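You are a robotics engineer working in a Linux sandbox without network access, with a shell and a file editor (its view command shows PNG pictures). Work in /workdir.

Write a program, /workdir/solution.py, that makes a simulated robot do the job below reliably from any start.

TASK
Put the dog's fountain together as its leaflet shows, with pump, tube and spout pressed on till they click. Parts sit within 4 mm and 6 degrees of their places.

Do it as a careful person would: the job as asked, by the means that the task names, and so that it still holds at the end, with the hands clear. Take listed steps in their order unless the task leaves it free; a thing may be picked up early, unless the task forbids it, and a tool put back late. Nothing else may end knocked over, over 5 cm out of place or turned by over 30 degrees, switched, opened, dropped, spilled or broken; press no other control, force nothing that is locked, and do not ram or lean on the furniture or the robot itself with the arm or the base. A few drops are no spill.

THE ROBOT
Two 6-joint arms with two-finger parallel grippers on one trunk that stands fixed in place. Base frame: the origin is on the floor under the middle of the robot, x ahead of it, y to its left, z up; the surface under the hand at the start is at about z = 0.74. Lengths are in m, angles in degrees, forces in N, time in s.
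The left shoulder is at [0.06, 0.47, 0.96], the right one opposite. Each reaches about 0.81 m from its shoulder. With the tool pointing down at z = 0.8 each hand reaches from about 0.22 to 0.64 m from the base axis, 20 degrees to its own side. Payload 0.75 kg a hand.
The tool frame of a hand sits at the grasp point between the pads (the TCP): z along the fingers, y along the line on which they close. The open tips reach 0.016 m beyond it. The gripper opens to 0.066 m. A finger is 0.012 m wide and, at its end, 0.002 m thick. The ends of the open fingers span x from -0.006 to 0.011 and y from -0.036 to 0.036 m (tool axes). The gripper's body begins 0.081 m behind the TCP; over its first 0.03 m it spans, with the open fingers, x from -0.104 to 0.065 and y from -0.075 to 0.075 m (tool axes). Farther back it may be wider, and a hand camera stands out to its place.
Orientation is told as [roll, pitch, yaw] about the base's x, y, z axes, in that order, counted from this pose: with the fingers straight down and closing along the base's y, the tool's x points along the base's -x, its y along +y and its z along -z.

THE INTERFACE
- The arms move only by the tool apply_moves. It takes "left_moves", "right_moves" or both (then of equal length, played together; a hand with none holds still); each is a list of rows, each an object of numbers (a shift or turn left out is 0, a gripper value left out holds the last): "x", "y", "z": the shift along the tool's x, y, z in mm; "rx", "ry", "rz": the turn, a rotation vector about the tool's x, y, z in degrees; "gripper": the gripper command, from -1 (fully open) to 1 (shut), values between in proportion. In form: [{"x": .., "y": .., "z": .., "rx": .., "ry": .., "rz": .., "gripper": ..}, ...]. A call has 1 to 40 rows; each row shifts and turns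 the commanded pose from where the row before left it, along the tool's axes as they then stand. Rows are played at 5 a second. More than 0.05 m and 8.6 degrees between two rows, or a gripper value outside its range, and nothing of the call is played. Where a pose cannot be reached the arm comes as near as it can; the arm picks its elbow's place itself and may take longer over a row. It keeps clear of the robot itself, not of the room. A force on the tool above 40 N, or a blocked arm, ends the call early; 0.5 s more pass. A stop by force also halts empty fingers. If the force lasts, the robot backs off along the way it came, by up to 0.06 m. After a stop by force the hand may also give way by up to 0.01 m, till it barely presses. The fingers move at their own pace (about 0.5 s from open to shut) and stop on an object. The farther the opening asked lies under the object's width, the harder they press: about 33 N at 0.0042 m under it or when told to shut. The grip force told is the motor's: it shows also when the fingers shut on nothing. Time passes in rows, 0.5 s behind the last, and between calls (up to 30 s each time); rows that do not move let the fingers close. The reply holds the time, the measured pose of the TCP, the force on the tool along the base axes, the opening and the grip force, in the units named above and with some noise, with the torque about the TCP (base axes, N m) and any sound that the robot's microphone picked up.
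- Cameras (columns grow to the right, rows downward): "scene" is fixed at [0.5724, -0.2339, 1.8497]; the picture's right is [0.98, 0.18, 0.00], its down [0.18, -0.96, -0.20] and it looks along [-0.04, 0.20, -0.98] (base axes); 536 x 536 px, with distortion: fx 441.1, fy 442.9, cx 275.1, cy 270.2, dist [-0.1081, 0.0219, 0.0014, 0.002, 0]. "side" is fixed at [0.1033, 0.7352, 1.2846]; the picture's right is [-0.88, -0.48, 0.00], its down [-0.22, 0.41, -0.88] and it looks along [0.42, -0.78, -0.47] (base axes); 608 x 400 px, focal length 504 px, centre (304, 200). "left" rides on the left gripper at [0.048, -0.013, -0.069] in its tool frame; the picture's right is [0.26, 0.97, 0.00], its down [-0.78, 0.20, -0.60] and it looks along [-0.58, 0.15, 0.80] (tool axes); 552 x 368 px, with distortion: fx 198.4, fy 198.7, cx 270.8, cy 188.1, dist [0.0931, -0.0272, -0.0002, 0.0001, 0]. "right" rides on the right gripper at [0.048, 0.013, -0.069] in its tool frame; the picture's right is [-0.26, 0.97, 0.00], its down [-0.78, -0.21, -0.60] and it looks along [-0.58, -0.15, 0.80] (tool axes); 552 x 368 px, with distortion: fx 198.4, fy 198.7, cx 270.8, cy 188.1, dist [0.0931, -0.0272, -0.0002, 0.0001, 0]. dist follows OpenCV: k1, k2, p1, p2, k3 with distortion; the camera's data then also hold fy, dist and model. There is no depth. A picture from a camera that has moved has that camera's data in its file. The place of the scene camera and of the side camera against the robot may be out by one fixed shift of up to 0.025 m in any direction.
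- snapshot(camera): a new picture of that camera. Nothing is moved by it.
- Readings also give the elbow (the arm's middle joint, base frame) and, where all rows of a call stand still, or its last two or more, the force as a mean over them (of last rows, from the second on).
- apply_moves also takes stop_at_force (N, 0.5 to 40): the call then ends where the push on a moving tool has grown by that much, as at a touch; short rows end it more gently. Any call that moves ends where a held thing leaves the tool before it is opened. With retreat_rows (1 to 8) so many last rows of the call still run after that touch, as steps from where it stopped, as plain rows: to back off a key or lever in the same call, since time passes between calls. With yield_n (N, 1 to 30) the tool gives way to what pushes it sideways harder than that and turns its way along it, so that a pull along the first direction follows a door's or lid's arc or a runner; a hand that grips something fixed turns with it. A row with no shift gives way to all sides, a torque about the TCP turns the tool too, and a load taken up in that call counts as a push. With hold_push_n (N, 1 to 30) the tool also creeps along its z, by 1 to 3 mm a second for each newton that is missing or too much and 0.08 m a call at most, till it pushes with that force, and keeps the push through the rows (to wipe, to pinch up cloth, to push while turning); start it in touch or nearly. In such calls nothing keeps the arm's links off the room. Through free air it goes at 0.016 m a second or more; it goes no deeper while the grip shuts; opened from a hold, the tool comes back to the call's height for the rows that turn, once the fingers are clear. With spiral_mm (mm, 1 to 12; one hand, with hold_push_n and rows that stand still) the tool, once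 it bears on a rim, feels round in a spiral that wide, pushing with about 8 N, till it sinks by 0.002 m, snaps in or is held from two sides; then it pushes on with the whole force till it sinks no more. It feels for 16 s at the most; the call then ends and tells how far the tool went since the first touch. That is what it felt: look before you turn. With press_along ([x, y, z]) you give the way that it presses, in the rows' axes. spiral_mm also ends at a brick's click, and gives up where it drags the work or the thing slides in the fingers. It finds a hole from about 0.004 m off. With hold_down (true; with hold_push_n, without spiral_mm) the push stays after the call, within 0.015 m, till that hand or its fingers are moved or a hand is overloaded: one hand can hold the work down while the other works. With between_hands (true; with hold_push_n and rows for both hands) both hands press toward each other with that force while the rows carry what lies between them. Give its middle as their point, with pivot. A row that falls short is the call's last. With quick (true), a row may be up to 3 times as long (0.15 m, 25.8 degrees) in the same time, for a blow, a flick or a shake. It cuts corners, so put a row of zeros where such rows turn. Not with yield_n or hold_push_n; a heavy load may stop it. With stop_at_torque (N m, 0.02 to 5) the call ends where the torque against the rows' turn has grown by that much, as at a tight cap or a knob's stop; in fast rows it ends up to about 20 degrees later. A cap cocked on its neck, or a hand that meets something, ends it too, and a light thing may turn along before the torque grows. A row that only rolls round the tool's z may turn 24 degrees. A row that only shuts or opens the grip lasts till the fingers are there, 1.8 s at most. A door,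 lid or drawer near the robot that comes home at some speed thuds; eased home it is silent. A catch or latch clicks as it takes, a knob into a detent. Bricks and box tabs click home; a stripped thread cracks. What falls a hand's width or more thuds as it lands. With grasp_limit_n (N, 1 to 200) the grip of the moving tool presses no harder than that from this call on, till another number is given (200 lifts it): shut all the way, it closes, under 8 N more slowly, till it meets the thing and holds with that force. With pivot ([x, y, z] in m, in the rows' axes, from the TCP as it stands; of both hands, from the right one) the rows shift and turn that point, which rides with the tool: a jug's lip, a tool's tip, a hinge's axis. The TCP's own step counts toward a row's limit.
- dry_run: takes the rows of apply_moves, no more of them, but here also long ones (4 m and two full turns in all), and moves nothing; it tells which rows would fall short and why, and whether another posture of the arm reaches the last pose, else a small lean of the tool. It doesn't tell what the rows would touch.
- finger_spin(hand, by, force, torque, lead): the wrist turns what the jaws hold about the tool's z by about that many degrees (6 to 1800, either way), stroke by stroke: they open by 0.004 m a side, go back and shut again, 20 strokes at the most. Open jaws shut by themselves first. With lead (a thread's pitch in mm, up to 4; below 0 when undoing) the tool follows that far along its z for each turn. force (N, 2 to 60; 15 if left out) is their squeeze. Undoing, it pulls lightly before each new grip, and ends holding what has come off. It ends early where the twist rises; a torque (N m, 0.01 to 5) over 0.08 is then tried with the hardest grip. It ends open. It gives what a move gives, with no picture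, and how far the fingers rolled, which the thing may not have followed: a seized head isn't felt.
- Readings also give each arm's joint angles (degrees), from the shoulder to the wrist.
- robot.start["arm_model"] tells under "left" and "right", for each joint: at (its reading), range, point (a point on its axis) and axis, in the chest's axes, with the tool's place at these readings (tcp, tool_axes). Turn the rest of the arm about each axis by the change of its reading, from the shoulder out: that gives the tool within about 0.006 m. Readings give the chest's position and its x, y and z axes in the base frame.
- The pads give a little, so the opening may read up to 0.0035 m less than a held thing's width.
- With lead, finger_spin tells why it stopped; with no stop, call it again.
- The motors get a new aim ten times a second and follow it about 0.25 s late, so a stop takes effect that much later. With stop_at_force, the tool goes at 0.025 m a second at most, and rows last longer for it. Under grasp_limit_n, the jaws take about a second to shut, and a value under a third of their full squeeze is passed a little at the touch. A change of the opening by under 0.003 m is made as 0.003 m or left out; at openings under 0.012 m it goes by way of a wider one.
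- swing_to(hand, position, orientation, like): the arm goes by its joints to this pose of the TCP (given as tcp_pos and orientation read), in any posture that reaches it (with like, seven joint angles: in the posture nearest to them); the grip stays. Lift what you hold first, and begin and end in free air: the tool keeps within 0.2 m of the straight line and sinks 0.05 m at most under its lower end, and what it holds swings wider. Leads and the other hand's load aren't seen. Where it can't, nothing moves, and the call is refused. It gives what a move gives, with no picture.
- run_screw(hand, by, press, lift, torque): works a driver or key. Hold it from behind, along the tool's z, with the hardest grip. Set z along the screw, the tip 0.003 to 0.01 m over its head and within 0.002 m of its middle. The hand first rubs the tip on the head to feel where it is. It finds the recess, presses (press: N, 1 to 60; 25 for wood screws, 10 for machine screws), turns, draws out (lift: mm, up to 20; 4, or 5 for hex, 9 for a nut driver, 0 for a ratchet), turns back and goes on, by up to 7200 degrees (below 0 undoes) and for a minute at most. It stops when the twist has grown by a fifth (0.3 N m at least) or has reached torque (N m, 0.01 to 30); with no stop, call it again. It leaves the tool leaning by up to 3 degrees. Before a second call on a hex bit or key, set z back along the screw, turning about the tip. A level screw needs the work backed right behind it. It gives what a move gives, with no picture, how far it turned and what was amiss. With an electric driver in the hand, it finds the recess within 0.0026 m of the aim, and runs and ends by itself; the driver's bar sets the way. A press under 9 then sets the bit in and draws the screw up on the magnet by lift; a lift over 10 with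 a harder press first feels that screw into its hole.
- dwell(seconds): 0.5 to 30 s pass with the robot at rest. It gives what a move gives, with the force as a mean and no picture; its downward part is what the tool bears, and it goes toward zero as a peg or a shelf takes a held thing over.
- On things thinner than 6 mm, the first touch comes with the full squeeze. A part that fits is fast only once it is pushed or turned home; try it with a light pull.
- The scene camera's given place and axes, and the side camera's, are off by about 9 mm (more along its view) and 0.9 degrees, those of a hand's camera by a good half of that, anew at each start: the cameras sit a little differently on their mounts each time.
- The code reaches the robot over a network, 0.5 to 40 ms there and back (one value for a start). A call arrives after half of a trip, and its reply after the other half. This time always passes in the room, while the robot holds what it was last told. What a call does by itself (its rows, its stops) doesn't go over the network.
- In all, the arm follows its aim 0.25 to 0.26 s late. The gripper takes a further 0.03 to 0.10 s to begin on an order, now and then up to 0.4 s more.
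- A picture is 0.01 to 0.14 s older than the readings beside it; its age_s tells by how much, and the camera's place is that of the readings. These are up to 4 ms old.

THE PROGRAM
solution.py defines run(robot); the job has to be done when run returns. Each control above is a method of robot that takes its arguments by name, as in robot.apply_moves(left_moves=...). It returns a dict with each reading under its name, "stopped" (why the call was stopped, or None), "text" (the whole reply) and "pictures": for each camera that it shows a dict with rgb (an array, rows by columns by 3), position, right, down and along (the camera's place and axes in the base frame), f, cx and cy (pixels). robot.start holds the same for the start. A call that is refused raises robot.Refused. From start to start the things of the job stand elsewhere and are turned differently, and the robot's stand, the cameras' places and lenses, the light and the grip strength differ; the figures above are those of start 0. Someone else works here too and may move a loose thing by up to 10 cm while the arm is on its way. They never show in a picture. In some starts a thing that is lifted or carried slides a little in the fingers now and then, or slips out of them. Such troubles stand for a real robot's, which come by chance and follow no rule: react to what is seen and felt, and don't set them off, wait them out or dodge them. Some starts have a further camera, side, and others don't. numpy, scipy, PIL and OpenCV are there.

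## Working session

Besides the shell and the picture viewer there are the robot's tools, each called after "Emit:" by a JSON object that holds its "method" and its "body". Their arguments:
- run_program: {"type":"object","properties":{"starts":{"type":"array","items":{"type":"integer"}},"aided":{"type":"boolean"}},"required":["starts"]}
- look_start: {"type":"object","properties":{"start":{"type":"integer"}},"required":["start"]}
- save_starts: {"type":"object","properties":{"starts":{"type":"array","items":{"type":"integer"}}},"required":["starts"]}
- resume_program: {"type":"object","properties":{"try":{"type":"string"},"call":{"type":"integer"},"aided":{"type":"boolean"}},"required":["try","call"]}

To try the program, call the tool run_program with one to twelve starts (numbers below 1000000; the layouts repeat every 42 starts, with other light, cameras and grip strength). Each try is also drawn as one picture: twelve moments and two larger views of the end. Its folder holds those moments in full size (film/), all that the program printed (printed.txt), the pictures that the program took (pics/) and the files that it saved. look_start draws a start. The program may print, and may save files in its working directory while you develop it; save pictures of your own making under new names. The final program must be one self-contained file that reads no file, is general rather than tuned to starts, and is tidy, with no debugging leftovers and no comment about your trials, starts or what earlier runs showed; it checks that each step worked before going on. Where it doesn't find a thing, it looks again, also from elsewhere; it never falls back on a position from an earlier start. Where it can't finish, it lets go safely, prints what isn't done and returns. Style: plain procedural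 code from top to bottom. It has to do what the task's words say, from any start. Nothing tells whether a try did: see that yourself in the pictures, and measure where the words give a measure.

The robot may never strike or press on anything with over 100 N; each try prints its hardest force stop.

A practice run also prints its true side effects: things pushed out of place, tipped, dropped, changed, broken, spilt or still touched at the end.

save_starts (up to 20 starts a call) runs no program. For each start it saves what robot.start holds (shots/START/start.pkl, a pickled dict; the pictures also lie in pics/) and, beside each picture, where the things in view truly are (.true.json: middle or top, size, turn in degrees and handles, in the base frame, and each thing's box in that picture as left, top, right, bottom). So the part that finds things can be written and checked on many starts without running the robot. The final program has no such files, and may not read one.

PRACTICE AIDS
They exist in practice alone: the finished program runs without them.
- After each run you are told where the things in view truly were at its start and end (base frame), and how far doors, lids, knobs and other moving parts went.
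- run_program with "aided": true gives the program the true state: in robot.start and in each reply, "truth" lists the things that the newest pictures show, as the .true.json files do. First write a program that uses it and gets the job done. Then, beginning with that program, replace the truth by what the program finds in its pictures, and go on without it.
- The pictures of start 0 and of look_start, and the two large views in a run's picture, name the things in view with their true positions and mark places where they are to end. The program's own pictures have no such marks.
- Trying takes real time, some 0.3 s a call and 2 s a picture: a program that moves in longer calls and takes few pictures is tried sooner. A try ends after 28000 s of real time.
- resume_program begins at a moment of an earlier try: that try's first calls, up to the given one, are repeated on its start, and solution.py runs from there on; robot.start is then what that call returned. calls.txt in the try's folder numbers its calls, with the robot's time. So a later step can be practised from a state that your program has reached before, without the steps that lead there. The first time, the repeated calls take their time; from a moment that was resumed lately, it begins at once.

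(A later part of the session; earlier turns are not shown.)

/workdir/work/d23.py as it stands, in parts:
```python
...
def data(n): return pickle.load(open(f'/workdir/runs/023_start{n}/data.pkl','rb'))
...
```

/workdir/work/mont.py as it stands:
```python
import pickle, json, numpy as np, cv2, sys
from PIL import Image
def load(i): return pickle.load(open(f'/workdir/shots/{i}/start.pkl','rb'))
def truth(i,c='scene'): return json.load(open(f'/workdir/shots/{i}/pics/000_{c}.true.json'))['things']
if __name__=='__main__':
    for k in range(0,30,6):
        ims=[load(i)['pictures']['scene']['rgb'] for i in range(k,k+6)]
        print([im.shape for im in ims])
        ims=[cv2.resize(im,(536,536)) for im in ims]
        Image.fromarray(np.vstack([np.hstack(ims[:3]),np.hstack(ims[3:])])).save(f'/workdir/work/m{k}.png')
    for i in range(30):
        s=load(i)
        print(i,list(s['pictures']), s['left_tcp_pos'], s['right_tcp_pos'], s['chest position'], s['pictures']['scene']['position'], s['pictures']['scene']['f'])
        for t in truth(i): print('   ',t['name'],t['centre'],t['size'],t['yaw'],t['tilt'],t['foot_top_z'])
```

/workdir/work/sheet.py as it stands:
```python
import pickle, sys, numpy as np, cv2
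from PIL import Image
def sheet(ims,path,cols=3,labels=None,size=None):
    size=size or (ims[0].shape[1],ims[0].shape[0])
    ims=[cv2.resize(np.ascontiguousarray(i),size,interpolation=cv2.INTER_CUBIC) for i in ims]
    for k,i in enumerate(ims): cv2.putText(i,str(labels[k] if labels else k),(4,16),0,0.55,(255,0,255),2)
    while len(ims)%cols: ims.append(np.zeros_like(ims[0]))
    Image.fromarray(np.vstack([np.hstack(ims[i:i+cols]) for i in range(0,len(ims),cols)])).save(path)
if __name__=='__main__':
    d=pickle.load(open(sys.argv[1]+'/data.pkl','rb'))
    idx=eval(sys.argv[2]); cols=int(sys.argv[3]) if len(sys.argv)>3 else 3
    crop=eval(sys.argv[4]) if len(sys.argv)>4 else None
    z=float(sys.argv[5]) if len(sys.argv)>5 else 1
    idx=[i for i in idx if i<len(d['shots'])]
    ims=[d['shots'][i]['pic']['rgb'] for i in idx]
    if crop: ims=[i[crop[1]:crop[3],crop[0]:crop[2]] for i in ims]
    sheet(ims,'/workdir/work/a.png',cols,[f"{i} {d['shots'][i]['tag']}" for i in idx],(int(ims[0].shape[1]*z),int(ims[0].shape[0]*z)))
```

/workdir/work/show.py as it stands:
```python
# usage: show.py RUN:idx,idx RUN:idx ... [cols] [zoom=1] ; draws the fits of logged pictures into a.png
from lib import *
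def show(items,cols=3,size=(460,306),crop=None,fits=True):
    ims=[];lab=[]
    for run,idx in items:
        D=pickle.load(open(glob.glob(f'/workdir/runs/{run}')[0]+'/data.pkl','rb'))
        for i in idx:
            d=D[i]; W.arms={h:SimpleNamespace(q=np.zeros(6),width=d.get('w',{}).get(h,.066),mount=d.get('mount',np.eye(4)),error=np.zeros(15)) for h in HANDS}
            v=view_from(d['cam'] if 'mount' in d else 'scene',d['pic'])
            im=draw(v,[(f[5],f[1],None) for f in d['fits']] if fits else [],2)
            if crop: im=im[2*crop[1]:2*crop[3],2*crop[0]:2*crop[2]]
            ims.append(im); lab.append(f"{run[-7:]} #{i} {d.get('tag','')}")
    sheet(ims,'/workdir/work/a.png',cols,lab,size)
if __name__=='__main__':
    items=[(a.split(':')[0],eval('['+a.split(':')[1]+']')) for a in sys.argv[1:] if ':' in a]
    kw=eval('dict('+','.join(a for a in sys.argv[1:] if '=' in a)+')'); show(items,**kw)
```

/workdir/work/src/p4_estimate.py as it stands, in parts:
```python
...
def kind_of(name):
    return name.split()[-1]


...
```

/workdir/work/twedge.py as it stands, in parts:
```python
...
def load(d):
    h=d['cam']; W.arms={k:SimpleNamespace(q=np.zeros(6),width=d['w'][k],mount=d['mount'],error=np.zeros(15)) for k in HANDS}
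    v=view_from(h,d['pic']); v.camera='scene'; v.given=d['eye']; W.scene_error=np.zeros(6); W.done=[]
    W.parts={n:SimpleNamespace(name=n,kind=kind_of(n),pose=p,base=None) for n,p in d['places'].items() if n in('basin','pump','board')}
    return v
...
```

Emit:
{"method": "run_program", "body": {"starts": [17,25,27,28,29,0,2,8], "aided": true}}

```text
start 17: the program ran to its end; ended at 205 s after 150 calls; force stops 0; side effects: none; picture: runs/039_start17/film.png
truly, at the start (base frame, m): fountain basin middle [0.555, -0.079, 0.787], turned 106.0 degrees; foam ring middle [0.286, -0.272, 0.761], turned 51.0 degrees; filter tray middle [0.552, 0.192, 0.762], turned 43.0 degrees; carbon filter middle [0.326, 0.25, 0.757], turned -111.0 degrees; carbon filter middle [0.376, 0.136, 0.757], turned -53.0 degrees; drinking plate middle [0.536, -0.398, 0.762], turned -159.0 degrees; water pump middle [0.356, 0.007, 0.77], turned -179.0 degrees; riser tube middle [0.325, -0.199, 0.788], turned -90.0 degrees; spout cap middle [0.268, -0.391, 0.763], turned -50.0 degrees; beige work board middle [0.425, -0.114, 0.749], turned -90.0 degrees
truly, at the end (base frame, m): fountain basin middle [0.53, -0.127, 0.787], turned 103.0 degrees; foam ring middle [0.286, -0.272, 0.761], turned 51.0 degrees; filter tray middle [0.552, 0.192, 0.762], turned 43.0 degrees; carbon filter middle [0.326, 0.25, 0.757], turned -111.0 degrees; carbon filter middle [0.376, 0.136, 0.757], turned -53.0 degrees; drinking plate middle [0.536, -0.398, 0.762], turned -159.0 degrees; water pump middle [0.563, -0.167, 0.775], turned -84.0 degrees; riser tube middle [0.325, -0.199, 0.788], turned -90.0 degrees; spout cap middle [0.268, -0.391, 0.763], turned -50.0 degrees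; folded blue shorts middle [0.412, 0.595, 0.764], turned -89.0 degrees; folded grey shorts middle [0.404, 0.592, 0.748], turned -91.0 degrees
Trouble: dropped.
Trouble: there is no way to bring the pump to its seat.
Trouble: there is no way to bring the pump to its seat.
Trouble: there is no way to bring the pump to its seat.
Trouble: there is no way to bring the pump to its seat.
Trouble: there is no way to bring the pump to its seat.
Trouble: there is no way to bring the pump to its seat.
Trouble: there is no way to bring the pump to its seat.
Trouble: there is no way to bring the pump to its seat.
Not fitted: pump, ring, tube, tray, first filter, second filter, plate, cap.

start 25: the program ran to its end; ended at 186 s after 136 calls; force stops 0; side effects: none; picture: runs/039_start25/film.png
truly, at the start (base frame, m): fountain basin middle [0.604, -0.083, 0.787], turned 172.0 degrees; foam ring middle [0.379, -0.078, 0.761], turned -100.0 degrees; filter tray middle [0.569, 0.296, 0.762], turned -147.0 degrees; carbon filter middle [0.378, 0.347, 0.757], turned -15.0 degrees; carbon filter middle [0.523, 0.083, 0.757], turned -136.0 degrees; drinking plate middle [0.581, -0.364, 0.762], turned 154.0 degrees; water pump middle [0.407, 0.111, 0.77], turned -82.0 degrees; riser tube middle [0.377, -0.14, 0.788], turned -88.0 degrees; spout cap middle [0.354, -0.327, 0.763], turned -178.0 degrees; beige work board middle [0.474, -0.051, 0.749], turned -88.0 degrees
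truly, at the end (base frame, m): fountain basin middle [0.542, -0.124, 0.787], turned -179.0 degrees; foam ring middle [0.379, -0.078, 0.761], turned -100.0 degrees; filter tray middle [0.569, 0.296, 0.762], turned -147.0 degrees; carbon filter middle [0.378, 0.347, 0.757], turned -15.0 degrees; carbon filter middle [0.523, 0.082, 0.757], turned -136.0 degrees; drinking plate middle [0.581, -0.364, 0.762], turned 154.0 degrees; water pump middle [0.537, -0.083, 0.776], turned -57.0 degrees; riser tube middle [0.377, -0.14, 0.788], turned -88.0 degrees; spout cap middle [0.354, -0.327, 0.763], turned -178.0 degrees; folded blue shorts middle [0.462, 0.695, 0.764], turned -89.0 degrees; folded grey shorts middle [0.454, 0.692, 0.748], turned -91.0 degrees
Trouble: dropped.
Trouble: there is no way to bring the pump to its seat.
Trouble: there is no way to bring the pump to its seat.
Trouble: there is no way to bring the pump to its seat.
Trouble: there is no way to bring the pump to its seat.
Trouble: there is no way to bring the pump to its seat.
Trouble: there is no way to bring the pump to its seat.
Trouble: there is no way to bring the pump to its seat.
Trouble: there is no way to bring the pump to its seat.
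Not fitted: pump, ring, tube, tray, first filter, second filter, plate, cap.

start 27: the program ran to its end; ended at 801 s after 610 calls; force stops 0; side effects: none; picture: runs/039_start27/film.png
truly, at the start (base frame, m): fountain basin middle [0.587, -0.099, 0.787], turned 5.0 degrees; foam ring middle [0.425, -0.27, 0.761], turned 152.0 degrees; filter tray middle [0.608, 0.119, 0.762], turned 12.0 degrees; carbon filter middle [0.579, 0.288, 0.757], turned 56.0 degrees; carbon filter middle [0.423, 0.172, 0.757], turned 68.0 degrees; drinking plate middle [0.566, -0.331, 0.762], turned -93.0 degrees; water pump middle [0.463, 0.307, 0.77], turned -176.0 degrees; riser tube middle [0.402, -0.151, 0.788], turned -93.0 degrees; spout cap middle [0.377, -0.359, 0.763], turned -115.0 degrees; beige work board middle [0.506, -0.071, 0.749], turned -93.0 degrees
truly, at the end (base frame, m): fountain basin middle [0.378, -0.017, 0.787], turned -26.0 degrees; foam ring middle [0.378, -0.017, 0.772], turned -168.0 degrees; filter tray middle [0.38, -0.018, 0.808], turned -27.0 degrees; carbon filter middle [0.33, 0.007, 0.807], turned 50.0 degrees; carbon filter middle [0.43, -0.043, 0.807], turned 62.0 degrees; drinking plate middle [0.379, -0.017, 0.83], turned -27.0 degrees; water pump middle [0.378, -0.017, 0.776], turned 148.0 degrees; riser tube middle [0.378, -0.017, 0.824], turned -99.0 degrees; spout cap middle [0.505, -0.062, 0.763], turned -154.0 degrees; folded blue shorts middle [0.462, 0.645, 0.764], turned -89.0 degrees; folded grey shorts middle [0.454, 0.642, 0.748], turned -91.0 degrees
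truly, parts that move: laundry light switch turns from -7 (shut) to 7 (open) degrees: 7 at the start, 7 to 7 on the way, 7 at the end
Trouble: dropped.
Trouble: the cap is not where it was.
Trouble: dropped.
Trouble: the cap is not where it was.
Trouble: the cap is not where it was.
Trouble: the cap is not where it was.
Trouble: the cap is not where it was.
Trouble: the cap is not where it was.
Trouble: the cap is not where it was.
Trouble: the cap is not where it was.
Trouble: the cap is not where it was.
Not fitted: cap.

start 28: the program ran to its end; ended at 444 s after 270 calls; force stops 0; side effects: none; picture: runs/039_start28/film.png
truly, at the start (base frame, m): fountain basin middle [0.559, -0.016, 0.787], turned -3.0 degrees; foam ring middle [0.344, -0.281, 0.761], turned 35.0 degrees; filter tray middle [0.566, 0.3, 0.762], turned 96.0 degrees; carbon filter middle [0.377, 0.323, 0.757], turned -14.0 degrees; carbon filter middle [0.364, 0.14, 0.757], turned 163.0 degrees; drinking plate middle [0.593, -0.266, 0.762], turned 16.0 degrees; water pump middle [0.396, 0.061, 0.77], turned -40.0 degrees; riser tube middle [0.379, -0.132, 0.788], turned -90.0 degrees; spout cap middle [0.404, -0.191, 0.763], turned 54.0 degrees; beige work board middle [0.479, -0.046, 0.749], turned -90.0 degrees
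truly, at the end (base frame, m): fountain basin middle [0.479, -0.054, 0.787], turned -23.0 degrees; foam ring middle [0.479, -0.053, 0.772], turned 52.0 degrees; filter tray middle [0.566, 0.3, 0.762], turned 96.0 degrees; carbon filter middle [0.377, 0.323, 0.757], turned -15.0 degrees; carbon filter middle [0.364, 0.14, 0.757], turned 163.0 degrees; drinking plate middle [0.593, -0.266, 0.762], turned 16.0 degrees; water pump middle [0.479, -0.054, 0.776], turned -19.0 degrees; riser tube middle [0.382, -0.147, 0.757], turned -45.0 degrees; spout cap middle [0.404, -0.192, 0.763], turned 54.0 degrees; folded blue shorts middle [0.462, 0.645, 0.764], turned -89.0 degrees; folded grey shorts middle [0.454, 0.642, 0.748], turned -91.0 degrees
Trouble: dropped.
Trouble: the tube is not in sight.
Trouble: there is no way to bring the tube to its seat.
Trouble: there is no way to bring the tube to its seat.
Trouble: there is no way to bring the tube to its seat.
Trouble: there is no way to bring the tube to its seat.
Trouble: there is no way to bring the tube to its seat.
Trouble: there is no way to bring the tube to its seat.
Trouble: there is no way to bring the tube to its seat.
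Trouble: there is no way to bring the tube to its seat.
Not fitted: tube, tray, first filter, second filter, plate, cap.

start 29: the program ran to its end; ended at 596 s after 492 calls; force stops 0; side effects: none; picture: runs/039_start29/film.png
truly, at the start (base frame, m): fountain basin middle [0.525, -0.06, 0.787], turned -166.0 degrees; foam ring middle [0.307, -0.044, 0.761], turned -93.0 degrees; filter tray middle [0.552, 0.206, 0.762], turned -141.0 degrees; carbon filter middle [0.374, 0.284, 0.757], turned -94.0 degrees; carbon filter middle [0.367, 0.184, 0.757], turned -94.0 degrees; drinking plate middle [0.526, -0.278, 0.762], turned -169.0 degrees; water pump middle [0.363, 0.089, 0.77], turned -115.0 degrees; riser tube middle [0.346, -0.11, 0.788], turned -94.0 degrees; spout cap middle [0.314, -0.182, 0.763], turned 47.0 degrees; beige work board middle [0.452, -0.032, 0.749], turned -94.0 degrees
truly, at the end (base frame, m): fountain basin middle [0.419, 0.009, 0.787], turned -140.0 degrees; foam ring middle [0.419, 0.01, 0.772], turned -123.0 degrees; filter tray middle [0.42, 0.008, 0.808], turned -140.0 degrees; carbon filter middle [0.462, 0.045, 0.807], turned -139.0 degrees; carbon filter middle [0.377, -0.028, 0.807], turned -143.0 degrees; drinking plate middle [0.419, 0.01, 0.83], turned -141.0 degrees; water pump middle [0.419, 0.009, 0.776], turned -135.0 degrees; riser tube middle [0.419, 0.009, 0.824], turned -78.0 degrees; spout cap middle [0.419, 0.009, 0.864], turned 45.0 degrees; folded blue shorts middle [0.412, 0.695, 0.764], turned -89.0 degrees; folded grey shorts middle [0.404, 0.692, 0.748], turned -91.0 degrees
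Trouble: dropped.
Trouble: dropped.
The fountain is put together.

start 0: the program ran to its end; ended at 728 s after 469 calls; force stops 0; side effects: none; picture: runs/039_start0/film.png
truly, at the start (base frame, m): fountain basin middle [0.563, -0.058, 0.787], turned -107.0 degrees; foam ring middle [0.33, -0.198, 0.761], turned 147.0 degrees; filter tray middle [0.608, 0.203, 0.762], turned 133.0 degrees; carbon filter middle [0.443, 0.308, 0.757], turned -114.0 degrees; carbon filter middle [0.383, 0.138, 0.757], turned -155.0 degrees; drinking plate middle [0.609, -0.341, 0.762], turned -114.0 degrees; water pump middle [0.388, 0.044, 0.77], turned -92.0 degrees; riser tube middle [0.381, -0.131, 0.788], turned -92.0 degrees; spout cap middle [0.435, -0.269, 0.763], turned 14.0 degrees; beige work board middle [0.484, -0.05, 0.749], turned -92.0 degrees
truly, at the end (base frame, m): fountain basin middle [0.503, -0.112, 0.787], turned -106.0 degrees; foam ring middle [0.503, -0.112, 0.772], turned 146.0 degrees; filter tray middle [0.608, 0.203, 0.762], turned 133.0 degrees; carbon filter middle [0.443, 0.308, 0.757], turned -114.0 degrees; carbon filter middle [0.383, 0.138, 0.757], turned -155.0 degrees; drinking plate middle [0.609, -0.341, 0.762], turned -114.0 degrees; water pump middle [0.503, -0.112, 0.776], turned -87.0 degrees; riser tube middle [0.386, -0.323, 0.757], turned -73.0 degrees; spout cap middle [0.435, -0.269, 0.763], turned 14.0 degrees; folded blue shorts middle [0.462, 0.645, 0.764], turned -89.0 degrees; folded grey shorts middle [0.454, 0.642, 0.748], turned -91.0 degrees
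Trouble: dropped.
Trouble: the fingers do not get down round the tube.
Trouble: the tube does not click.
Trouble: the fingers did not get hold of the tube.
Trouble: the tube is not where it was.
Trouble: the tube is not where it was.
Trouble: the tube is not where it was.
Trouble: the tube is not where it was.
Trouble: the tube is not where it was.
Trouble: the tube is not where it was.
Not fitted: tube, tray, first filter, second filter, plate, cap.

start 2: the program ran to its end; ended at 779 s after 617 calls; force stops 0; side effects: none; picture: runs/039_start2/film.png
truly, at the start (base frame, m): fountain basin middle [0.637, -0.204, 0.787], turned 109.0 degrees; foam ring middle [0.373, -0.387, 0.761], turned 24.0 degrees; filter tray middle [0.642, 0.173, 0.762], turned 29.0 degrees; carbon filter middle [0.545, 0.002, 0.757], turned -64.0 degrees; carbon filter middle [0.464, 0.141, 0.757], turned 141.0 degrees; drinking plate middle [0.611, -0.484, 0.762], turned 99.0 degrees; water pump middle [0.427, -0.033, 0.77], turned 149.0 degrees; riser tube middle [0.428, -0.231, 0.788], turned -95.0 degrees; spout cap middle [0.367, -0.21, 0.763], turned -107.0 degrees; beige work board middle [0.535, -0.155, 0.749], turned -95.0 degrees
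truly, at the end (base frame, m): fountain basin middle [0.585, -0.219, 0.787], turned 107.0 degrees; foam ring middle [0.586, -0.218, 0.772], turned 35.0 degrees; filter tray middle [0.584, -0.218, 0.808], turned -74.0 degrees; carbon filter middle [0.568, -0.164, 0.807], turned -16.0 degrees; carbon filter middle [0.599, -0.272, 0.807], turned 148.0 degrees; drinking plate middle [0.611, -0.484, 0.762], turned 99.0 degrees; water pump middle [0.585, -0.219, 0.776], turned 115.0 degrees; riser tube middle [0.585, -0.219, 0.824], turned 131.0 degrees; spout cap middle [0.367, -0.21, 0.763], turned -107.0 degrees; folded blue shorts middle [0.512, 0.595, 0.764], turned -89.0 degrees; folded grey shorts middle [0.504, 0.592, 0.748], turned -91.0 degrees
Trouble: dropped.
Trouble: the first filter is not where it was.
Trouble: dropped.
Trouble: there is no way to bring the second filter to its seat.
Trouble: there is no way to bring the second filter to its seat.
Trouble: there is no way to bring the second filter to its seat.
Trouble: there is no way to bring the second filter to its seat.
Trouble: there is no way to bring the second filter to its seat.
Trouble: there is no way to bring the second filter to its seat.
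Trouble: there is no way to bring the second filter to its seat.
Trouble: there is no way to bring the second filter to its seat.
Trouble: there is no way to bring the second filter to its seat.
Not fitted: second filter, plate, cap.

start 8: the program ran to its end; ended at 526 s after 305 calls; force stops 0; side effects: none; picture: runs/039_start8/film.png
truly, at the start (base frame, m): fountain basin middle [0.554, -0.013, 0.787], turned -10.0 degrees; foam ring middle [0.378, 0.075, 0.761], turned 28.0 degrees; filter tray middle [0.574, 0.325, 0.762], turned 76.0 degrees; carbon filter middle [0.357, 0.346, 0.757], turned -128.0 degrees; carbon filter middle [0.435, 0.195, 0.757], turned 71.0 degrees; drinking plate middle [0.531, -0.323, 0.762], turned 89.0 degrees; water pump middle [0.43, 0.342, 0.77], turned 1.0 degrees; riser tube middle [0.377, -0.097, 0.788], turned -89.0 degrees; spout cap middle [0.39, -0.168, 0.763], turned 136.0 degrees; beige work board middle [0.476, -0.01, 0.749], turned -89.0 degrees
truly, at the end (base frame, m): fountain basin middle [0.513, 0.059, 0.787], turned -10.0 degrees; foam ring middle [0.513, 0.059, 0.772], turned 62.0 degrees; filter tray middle [0.574, 0.325, 0.762], turned 76.0 degrees; carbon filter middle [0.357, 0.346, 0.757], turned -128.0 degrees; carbon filter middle [0.435, 0.195, 0.757], turned 71.0 degrees; drinking plate middle [0.531, -0.323, 0.762], turned 89.0 degrees; water pump middle [0.513, 0.059, 0.776], turned 2.0 degrees; riser tube middle [0.456, 0.033, 0.763], turned 78.0 degrees; spout cap middle [0.39, -0.168, 0.763], turned 136.0 degrees; folded blue shorts middle [0.412, 0.745, 0.764], turned -89.0 degrees; folded grey shorts middle [0.404, 0.742, 0.748], turned -91.0 degrees
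truly, parts that move: laundry light switch turns from -7 (shut) to 7 (open) degrees: 7 at the start, 7 to 7 on the way, 7 at the end
Trouble: dropped.
Trouble: there is no way to bring the tube to its seat.
Trouble: there is no way to bring the tube to its seat.
Trouble: there is no way to bring the tube to its seat.
Trouble: there is no way to bring the tube to its seat.
Trouble: there is no way to bring the tube to its seat.
Trouble: there is no way to bring the tube to its seat.
Trouble: there is no way to bring the tube to its seat.
Trouble: there is no way to bring the tube to its seat.
Trouble: there is no way to bring the tube to its seat.
Not fitted: tube, tray, first filter, second filter, plate, cap.
```

```bash
cd /workdir/work; for s in 17 25 27 28 0 2 8 29; do echo "== $s"; grep -E "DROP|find .*(left|right) |sweep|set_down|pick_up (left|right) (tube|cap)|press_home False" ../runs/039_start$s/log.txt | awk '/DROP/{f=1} f' | head -11 | sed 's/  */ /g' | cut -c1-150; done
```

```text
== 17
 99 >> DROP pump u=0.97 [ 524.8 -122.7 859.9] [([563.0, -167.0, 775.0], 144)]
 111 sweep pump
 114 find pump right 0.78 [ 562.9 -157.1 790.2] t145 T[-46.4 -23.2] z-7 t144
== 25
 91 >> DROP pump u=0.86 [ 521.7 -104.7 850.2] [([537.0, -83.0, 776.0], 90)]
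 97 sweep pump
 100 find pump right 0.55 [ 522.5 -103.5 774.9] t93 T[ 4.3 -41.1] z1 t90
== 27
 133 >> DROP ring u=0.69 [390.8 -91.1 856.3] [([413.0, -52.0, 770.0], 174)]
 139 sweep ring
 142 find ring right 0.82 [407.7 -49.6 759.1] t5 T[ 46.8 -16.1] z5 t174
 200 pick_up right tube lean 5 at [ 397.3 -148. 750. ]
 420 pick_up right cap lean 5 at [ 374. -356.8 750.4]
 434 pick_up right cap lean 5 at [ 433.9 -330. 750. ]
 460 >> DROP cap u=0.72 [391.6 -99.7 897. ] [([505.0, -62.0, 763.0], 180)]
 472 pick_up right cap lean 35 at [500.6 -61.7 750. ]
 489 pick_up right cap lean 35 at [500.5 -62. 750. ]
 510 pick_up right cap lean 35 at [501.3 -62. 749.9]
 527 pick_up right cap lean 35 at [501.1 -62. 749.9]
== 28
 190 >> DROP tube u=-0.06 [ 391.3 -126.8 858.7] [([382.0, -147.0, 757.0], 90)]
 226 sweep tube
 229 find tube right 0.81 [ 413.8 -124.9 748.5] t98 T[ 382. -147. 757.] t90
== 0
 236 >> DROP tube u=1.14 [ 504.9 -111.6 837.4] [([496.0, -132.0, 824.0], 33)]
 242 sweep tube
 245 find tube right 0.73 [505. -99.2 784.3] t37 T[20.9 0.1] z36 t33
 248 pick_up right tube lean 10 at [ 512.2 -104.9 781.7]
 267 pick_up right tube lean -20 at [ 507.3 -108.7 792.4]
 304 press_home False [ 7. -10.3 -3.8] F[-2. -1.3 12.2] cmd 9
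 308 set_down right tube ()
 338 sweep tube
 341 find tube right 0.78 [606.4 117.4 755.2] t54
 348 sweep tube
 352 find tube right 0.74 [ 415.5 -183. 759.6] t91
== 2
 215 >> DROP tube u=-0.05 [ 431.4 -229.5 859.9] [([455.0, -193.0, 757.0], 90)]
 233 sweep tube
 236 find tube right 0.80 [ 479. -168.8 755.1] t89 T[ 455. -193. 757.] t90
 239 pick_up right tube lean -90 at [ 479.3 -168.4 754.6]
 259 set_down right tube [ 464. -120. 758.]
 280 pick_up right tube lean -55 at [ 465.2 -121.2 758.5]
 299 set_down right tube [ 410. -120. 750.]
 315 pick_up right tube lean 10 at [ 408.7 -120. 750. ]
 377 set_down left tray [442. -40. 750.]
 487 set_down left first filter [426. -8. 750.]
 567 >> DROP second filter u=1.13 [ 565.5 -168.3 855.7] [([568.0, -164.0, 807.0], 0), ([599.0, -272.0, 807.0], 0)]
== 8
 229 >> DROP tube u=0.83 [504.1 39.1 865.4] [([456.0, 33.0, 763.0], 90)]
 241 sweep tube
 244 find tube left 0.70 [428.7 48.3 752.7] t96 T[-51.6 -35.5] z3 t90
 250 sweep tube
 253 find tube left 0.78 [499.6 259.3 754.9] t101 T[-51.6 -35.5] z3 t90
 259 sweep tube
 262 find tube left 0.74 [497.3 35.7 762.4] t93 T[-51.6 -35.5] z3 t90
== 29
 89 >> DROP pump u=-0.03 [362.2 90.6 862.5] [([363.0, 90.0, 770.0], 0)]
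 189 pick_up right tube lean 10 at [ 343.4 -110.3 750. ]
 348 >> DROP first filter u=1.05 [458.8 42.1 858.1] [([462.0, 45.0, 807.0], 0), ([367.0, 184.0, 757.0], 0)]
 355 sweep first filter
 358 find first filter left 0.75 [459.7 44.1 800.7] t0 T[-56.1 0.1] z50 t0
 445 pick_up right cap lean 15 at [ 310.6 -182.4 750. ]
```

```bash
cd /workdir/work; export OMP_NUM_THREADS=1 OPENBLAS_NUM_THREADS=1; for r in "2 283 318" "2 560 590" "8 229 270" "28 190 240" "27 460 488"; do set -- $r; echo "== $1"; awk -v a=$2 -v b=$3 '$1>=a && $1<=b' ../runs/039_start$1/log.txt | grep -E "look|find" | sed 's/  */ /g' | cut -c1-150 | head -12; done
```

```text
== 2
 285 look #50 r ok ba ca tr pl se tube:0.81/62/1[-0.6 0.2 0.5] T[ 429. -118. 757.] t90
 289 look #51 r ok ba ca pl tube:0.83/63/1[-0.7 0.1 0.5] T[ 429. -118. 757.] t90
 299 look #52 r ok ba tr pl tube:0.79/34/0[-0.7 0. 0.2] se pu | in[-4.3 -0. 44.7] t89.8 T[ 429. -118. 866.] t90
 303 look #53 r ok ba ca se tube:0.79/35/1[-0.4 -0.2 0.2] ri pu | in[-4.4 0. 44.3] t1.3 T[ 411. -118. 815.] t179
 312 look #54 r ok ba ca se ri pu tube:0.85/61/0[-0.1 0.1 0.6] T[ 411. -117. 788.] t180
== 2
 562 look #93 r ok seco:0.60/37/0[ 0.3 0.3 -0.3] ba | in[-0. -0.2 11.9] t0.6 T[543. 0. 896.] t1 T[-54.8 2.1] z50 t0
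 574 find second filter scene NONE
 574 find second filter scene NONE
 577 find second filter right 0.77 [ 561. -178.8 813.4] t109 T[57.6 0.2] z50 t0 T[-54.8 2.1] z50 t0
 580 look #96 r ok tr ba pl seco:0.60/22/1[-0.3 0.1 0.8] fi tu T[57.6 0.2] z50 t0 T[-54.8 2.1] z50 t0
== 8
 235 find tube scene 0.49 [625.6 221.5 750. ] t0 T[-51.6 -35.5] z3 t90
 238 look #41 l MISSING tr ri T[-51.6 -35.5] z3 t90
 241 look #42 l MISSING ba tr T[-51.6 -35.5] z3 t90
 241 find tube scene NONE
 244 find tube left 0.70 [428.7 48.3 752.7] t96 T[-51.6 -35.5] z3 t90
 247 look #44 l MISSING ba tr se ri pl pu T[-51.6 -35.5] z3 t90
 250 look #45 l MISSING ba tr pl ri se pu ca T[-51.6 -35.5] z3 t90
 250 find tube scene NONE
 253 find tube left 0.78 [499.6 259.3 754.9] t101 T[-51.6 -35.5] z3 t90
 256 look #47 l MISSING tr ba se ri T[-51.6 -35.5] z3 t90
 259 look #48 l MISSING tr se fi ri pu T[-51.6 -35.5] z3 t90
 259 find tube scene NONE
== 28
 196 find tube scene 0.49 [ 374.2 -114.8 750. ] t0 T[ 382. -147. 757.] t90
 199 look #35 r MISSING ba pl ca ri tr pu T[ 382. -147. 757.] t90
 202 look #36 r MISSING pl ba ca ri tr pu fi se T[ 382. -147. 757.] t90
 202 find tube scene 0.48 [ 374.3 -114.8 750. ] t0 T[ 382. -147. 757.] t90
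 205 look #37 r MISSING ba pl ca ri tr pu T[ 382. -147. 757.] t90
 208 look #38 r MISSING pl ba ca ri tr pu fi se T[ 382. -147. 757.] t90
 208 find tube scene 0.49 [ 374.2 -114.7 750. ] t0 T[ 382. -147. 757.] t90
 211 look #39 r MISSING ba pl ca ri tr pu T[ 382. -147. 757.] t90
 214 look #40 r MISSING pl ba ca ri tr pu fi se T[ 382. -147. 757.] t90
 214 find tube scene 0.48 [ 374.3 -114.8 750. ] t0 T[ 382. -147. 757.] t90
 217 look #41 r MISSING ba pl ca ri tr pu T[ 382. -147. 757.] t90
 220 look #42 r MISSING pl ba ca ri tr pu fi se T[ 382. -147. 757.] t90
== 27
 466 find cap scene 0.73 [501.8 -60.1 750. ] t0 T[505. -62. 763.] t180
 469 look #78 r MISSING pl tu T[505. -62. 763.] t180
 472 look #79 r ok pl cap:0.49/25/1[-0.1 0.2 -0.6] tu T[505. -62. 763.] t180
 477 look #80 r MISSING pl ba T[505. -62. 763.] t180
 486 look #82 r MISSING pl cap:0.46/23/5[0.6 2.2 0.3] tu T[505. -62. 763.] t180
```

```bash
cd /workdir/work; export OMP_NUM_THREADS=1 OPENBLAS_NUM_THREADS=1; grep -E "look" ../runs/039_start28/log.txt | awk '$1>=226' | head -2 | cut -c1-120;  python3 show.py 039_start8:43,44,45,46 039_start28:35,47 039_start2:50,95 039_start27:79 cols=3
```

```text
 226   look #44 r MISSING  pl ba ca ri tr pu fi se T[ 382. -147.  757.] t90
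 237   look #47 r ok  ba pl ca ri tr pu tube:0.84/39/0[ 0.9  1.  -1.9] T[ 382. -147.  757.] t90
```

View /workdir/work/a.png

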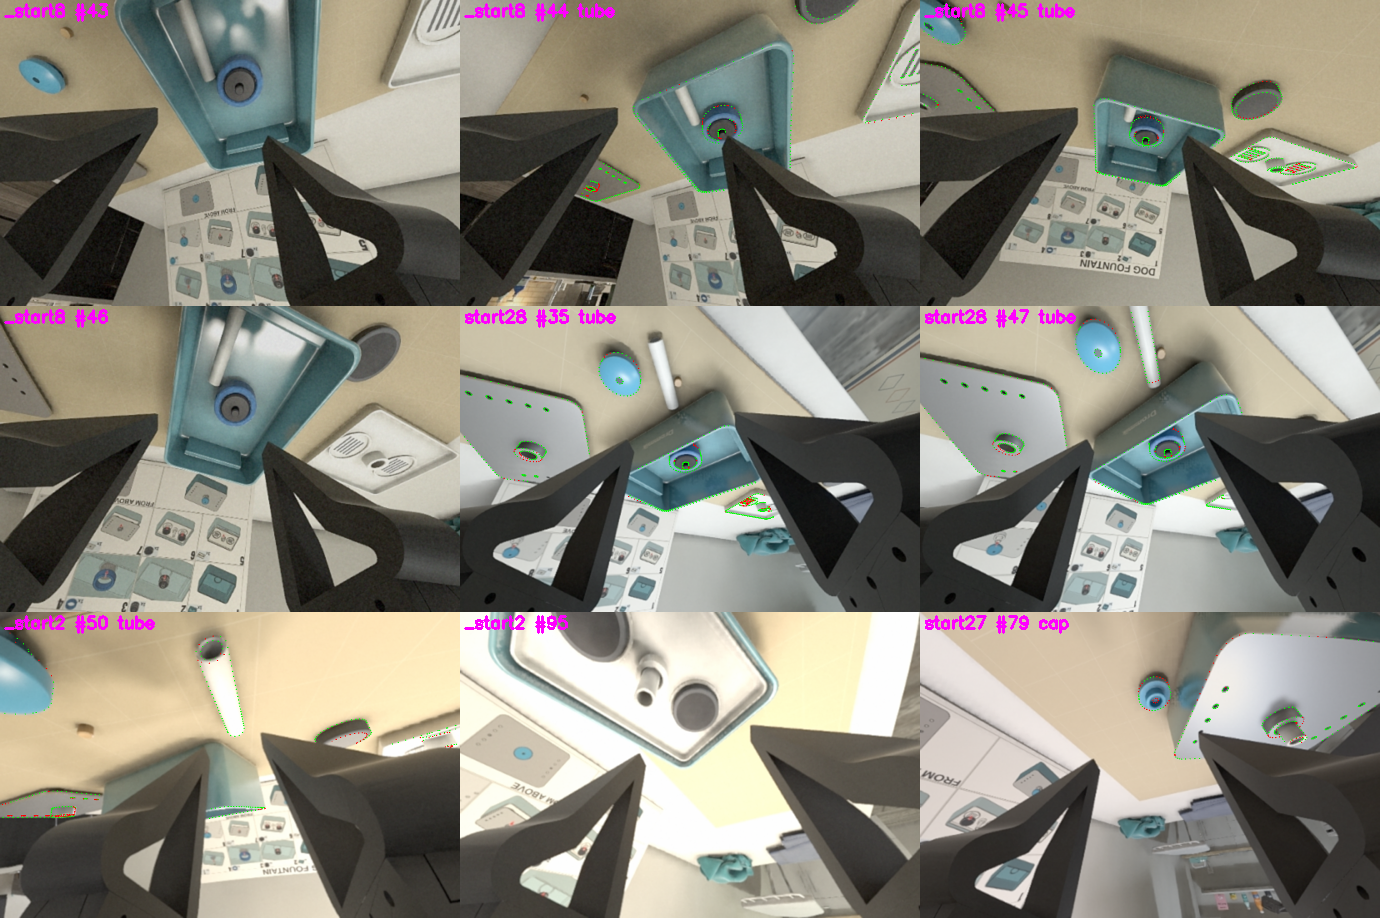

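```bash
cd /workdir/work; awk '$1>=245 && $1<=338' ../runs/039_start0/log.txt | sed 's/  */ /g' | cut -c1-170 | head -40; cat d23.py | head -20
```

```text
 245 find tube right 0.73 [505. -99.2 784.3] t37 T[20.9 0.1] z36 t33
 248 look #39 r ok ba pl ri tr pu se tube:0.88/65/7[-4.7 -3.9 10.1] T[20.9 0.1] z36 t33
 248 pick_up right tube lean 10 at [ 512.2 -104.9 781.7]
 253 look #40 r ok ba pl ri pu tube:0.82/35/5[ 0.2 -0.2 -1.1] T[20.9 0.1] z36 t33
 258 look #41 r ok ba pl ri pu tube:0.82/44/0[ 0.3 -0. -0.9] T[20.9 0.1] z36 t33
 261 sink [ 3.9 0.2 42.3] F[-8.2 -5.7 12.8]
 261 >> Trouble: the fingers do not get down round the tube.
 261 regroup [66.1, 33.9]
 264 advance tube t=337 cpu=44
 267 pick_up right tube lean -20 at [ 507.3 -108.7 792.4]
 271 look #43 r ok ba pl ri tr pu tube:0.89/64/6[-0.6 -1.3 3.6] T[19.3 1.7] z36 t32
 275 look #44 r ok ba pl ri pu tr tube:0.85/61/3[ 0. -0.3 0.6] T[19.3 1.7] z36 t32
 286 look #45 r ok ba pl ri tr tube:0.77/44/16[ 0.3 -0.1 0.3] pu | in[ 1.7 -0.8 44. ] t40.2 T[15.7 6.9] z112 t31
 286 pick_up w=14.7
 286 insert right tube d=0.575
 290 look #46 r MISSING basi:0.82/95/0[ 0. -0. -0.1] pl | in[ 1.7 -0.8 44. ] t0.5 T[-1.7 -4.7] z92 t10 T[ 502. -112. 787.] t0
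 293 look #47 r MISSING ba ri | in[ 1.7 -0.8 44. ] t0.9 T[ 0.2 -4.1] z46 t10
 298 settle True [-0.1 -0.3 0.3] yaw 0.1 ang 0.3 T[-2.6 -1.8] z47 t11
 303 sink [1.1 2.6 3.5] F[-8.6 -6.6 13. ]
 304 press_home False [ 7. -10.3 -3.8] F[-2. -1.3 12.2] cmd 9
 305 >> Trouble: the tube does not click.
 305 regroup [66.1, 14.0]
 308 look #48 r MISSING ba ri | in[ 1.7 -0.8 44. ] t2.1 T[1.4 5.7] z35 t36
 308 set_down right tube ()
 313 look #49 r MISSING | in[ 1.7 -0.8 44. ] t0.8 T[ 362. -335. 816.] t39
 317 sink [ 0.3 1.5 -5.6] F[-6.2 -2.2 5.5]
 322 look #50 r MISSING pl ca T[ 386. -323. 757.] t90
 323 advance tube t=402 cpu=47
 329 look #52 r MISSING pl ba ca T[ 386. -323. 757.] t90
 332 look #53 r MISSING pl ba ca tr pu se fi T[ 386. -323. 757.] t90
 332 find tube scene 0.60 [ 418.2 -310.8 750. ] t0 T[ 386. -323. 757.] t90
 335 look #54 r MISSING pl ba ca T[ 386. -323. 757.] t90
 338 look #55 r MISSING pl ba ca tr ri pu fi T[ 386. -323. 757.] t90
 338 find tube scene NONE
 338 sweep tube
from lib import *
from mont import load
N23=[1,2,6,7,9,13,16,17,19,22,27,28]
def data(n): return pickle.load(open(f'/workdir/runs/023_start{n}/data.pkl','rb'))
def view_of(s):
    for h in HANDS: W.arms[h].q=s['q'][h].copy(); W.arms[h].width=s['w'][h]
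    return view_from(s['cam'],s['pic'])
```

```bash
cd /workdir/work; export OMP_NUM_THREADS=1 OPENBLAS_NUM_THREADS=1; python3 show.py 039_start0:39,43,45,46,47,49 cols=3
```

```text
(no output)
```

View /workdir/work/a.png

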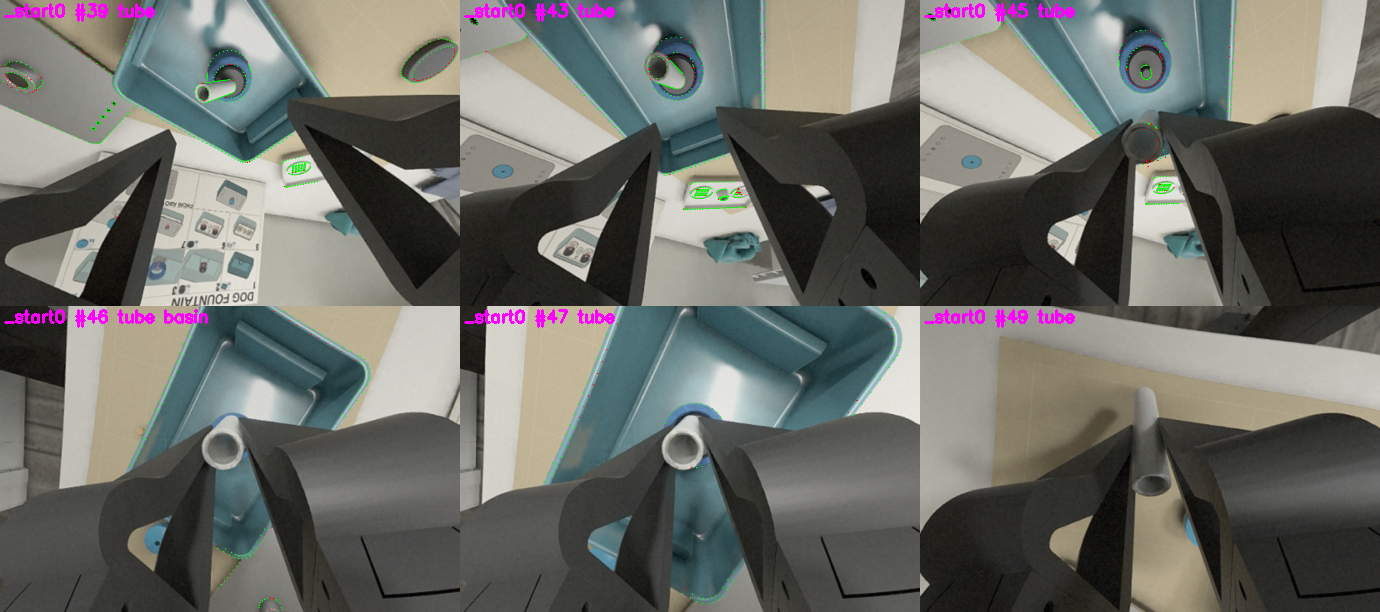

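```bash
cd /workdir/work; export OMP_NUM_THREADS=1 OPENBLAS_NUM_THREADS=1; cat > t.py <<'E'
from lib import *
import collections
A=collections.defaultdict(list)
for f in sorted(glob.glob('/workdir/runs/03[2389]*/data.pkl')):
    D=pickle.load(open(f,'rb')); seen=set()
    for i,d in enumerate(D[:22]):
        if 'places' not in d: continue
        for name,pose,sh,m,su,_ in d['fits']:
            if name==d['tag'] and name not in seen and su<25 and m>15: seen.add(name); A[kind_of(name)].append((sh,m))
for k,v in A.items():
    v=np.array(v); print(k,len(v),'share',np.sort(v[:,0])[:7].round(2).tolist(),np.median(v[:,0]).round(2),'matched',np.sort(v[:,1])[:5].round().tolist())
E
python3 t.py
```

```text
tray 34 share [0.72, 0.73, 0.82, 0.83, 0.83, 0.83, 0.84] 0.86 matched [230.0, 233.0, 247.0, 248.0, 251.0]
plate 34 share [0.85, 0.85, 0.86, 0.87, 0.87, 0.87, 0.87] 0.9 matched [151.0, 152.0, 153.0, 155.0, 155.0]
tube 11 share [0.48, 0.65, 0.66, 0.66, 0.67, 0.69, 0.69] 0.69 matched [29.0, 49.0, 49.0, 50.0, 50.0]
basin 26 share [0.72, 0.73, 0.73, 0.74, 0.75, 0.76, 0.76] 0.79 matched [56.0, 59.0, 64.0, 64.0, 65.0]
pump 32 share [0.58, 0.63, 0.65, 0.67, 0.67, 0.7, 0.7] 0.73 matched [46.0, 49.0, 50.0, 52.0, 53.0]
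filter 17 share [0.74, 0.75, 0.76, 0.77, 0.77, 0.78, 0.79] 0.8 matched [59.0, 60.0, 60.0, 61.0, 62.0]
cap 11 share [0.71, 0.71, 0.72, 0.76, 0.79, 0.8, 0.81] 0.8 matched [29.0, 35.0, 36.0, 36.0, 40.0]
ring 14 share [0.79, 0.82, 0.82, 0.83, 0.83, 0.84, 0.84] 0.84 matched [72.0, 80.0, 82.0, 82.0, 84.0]
```

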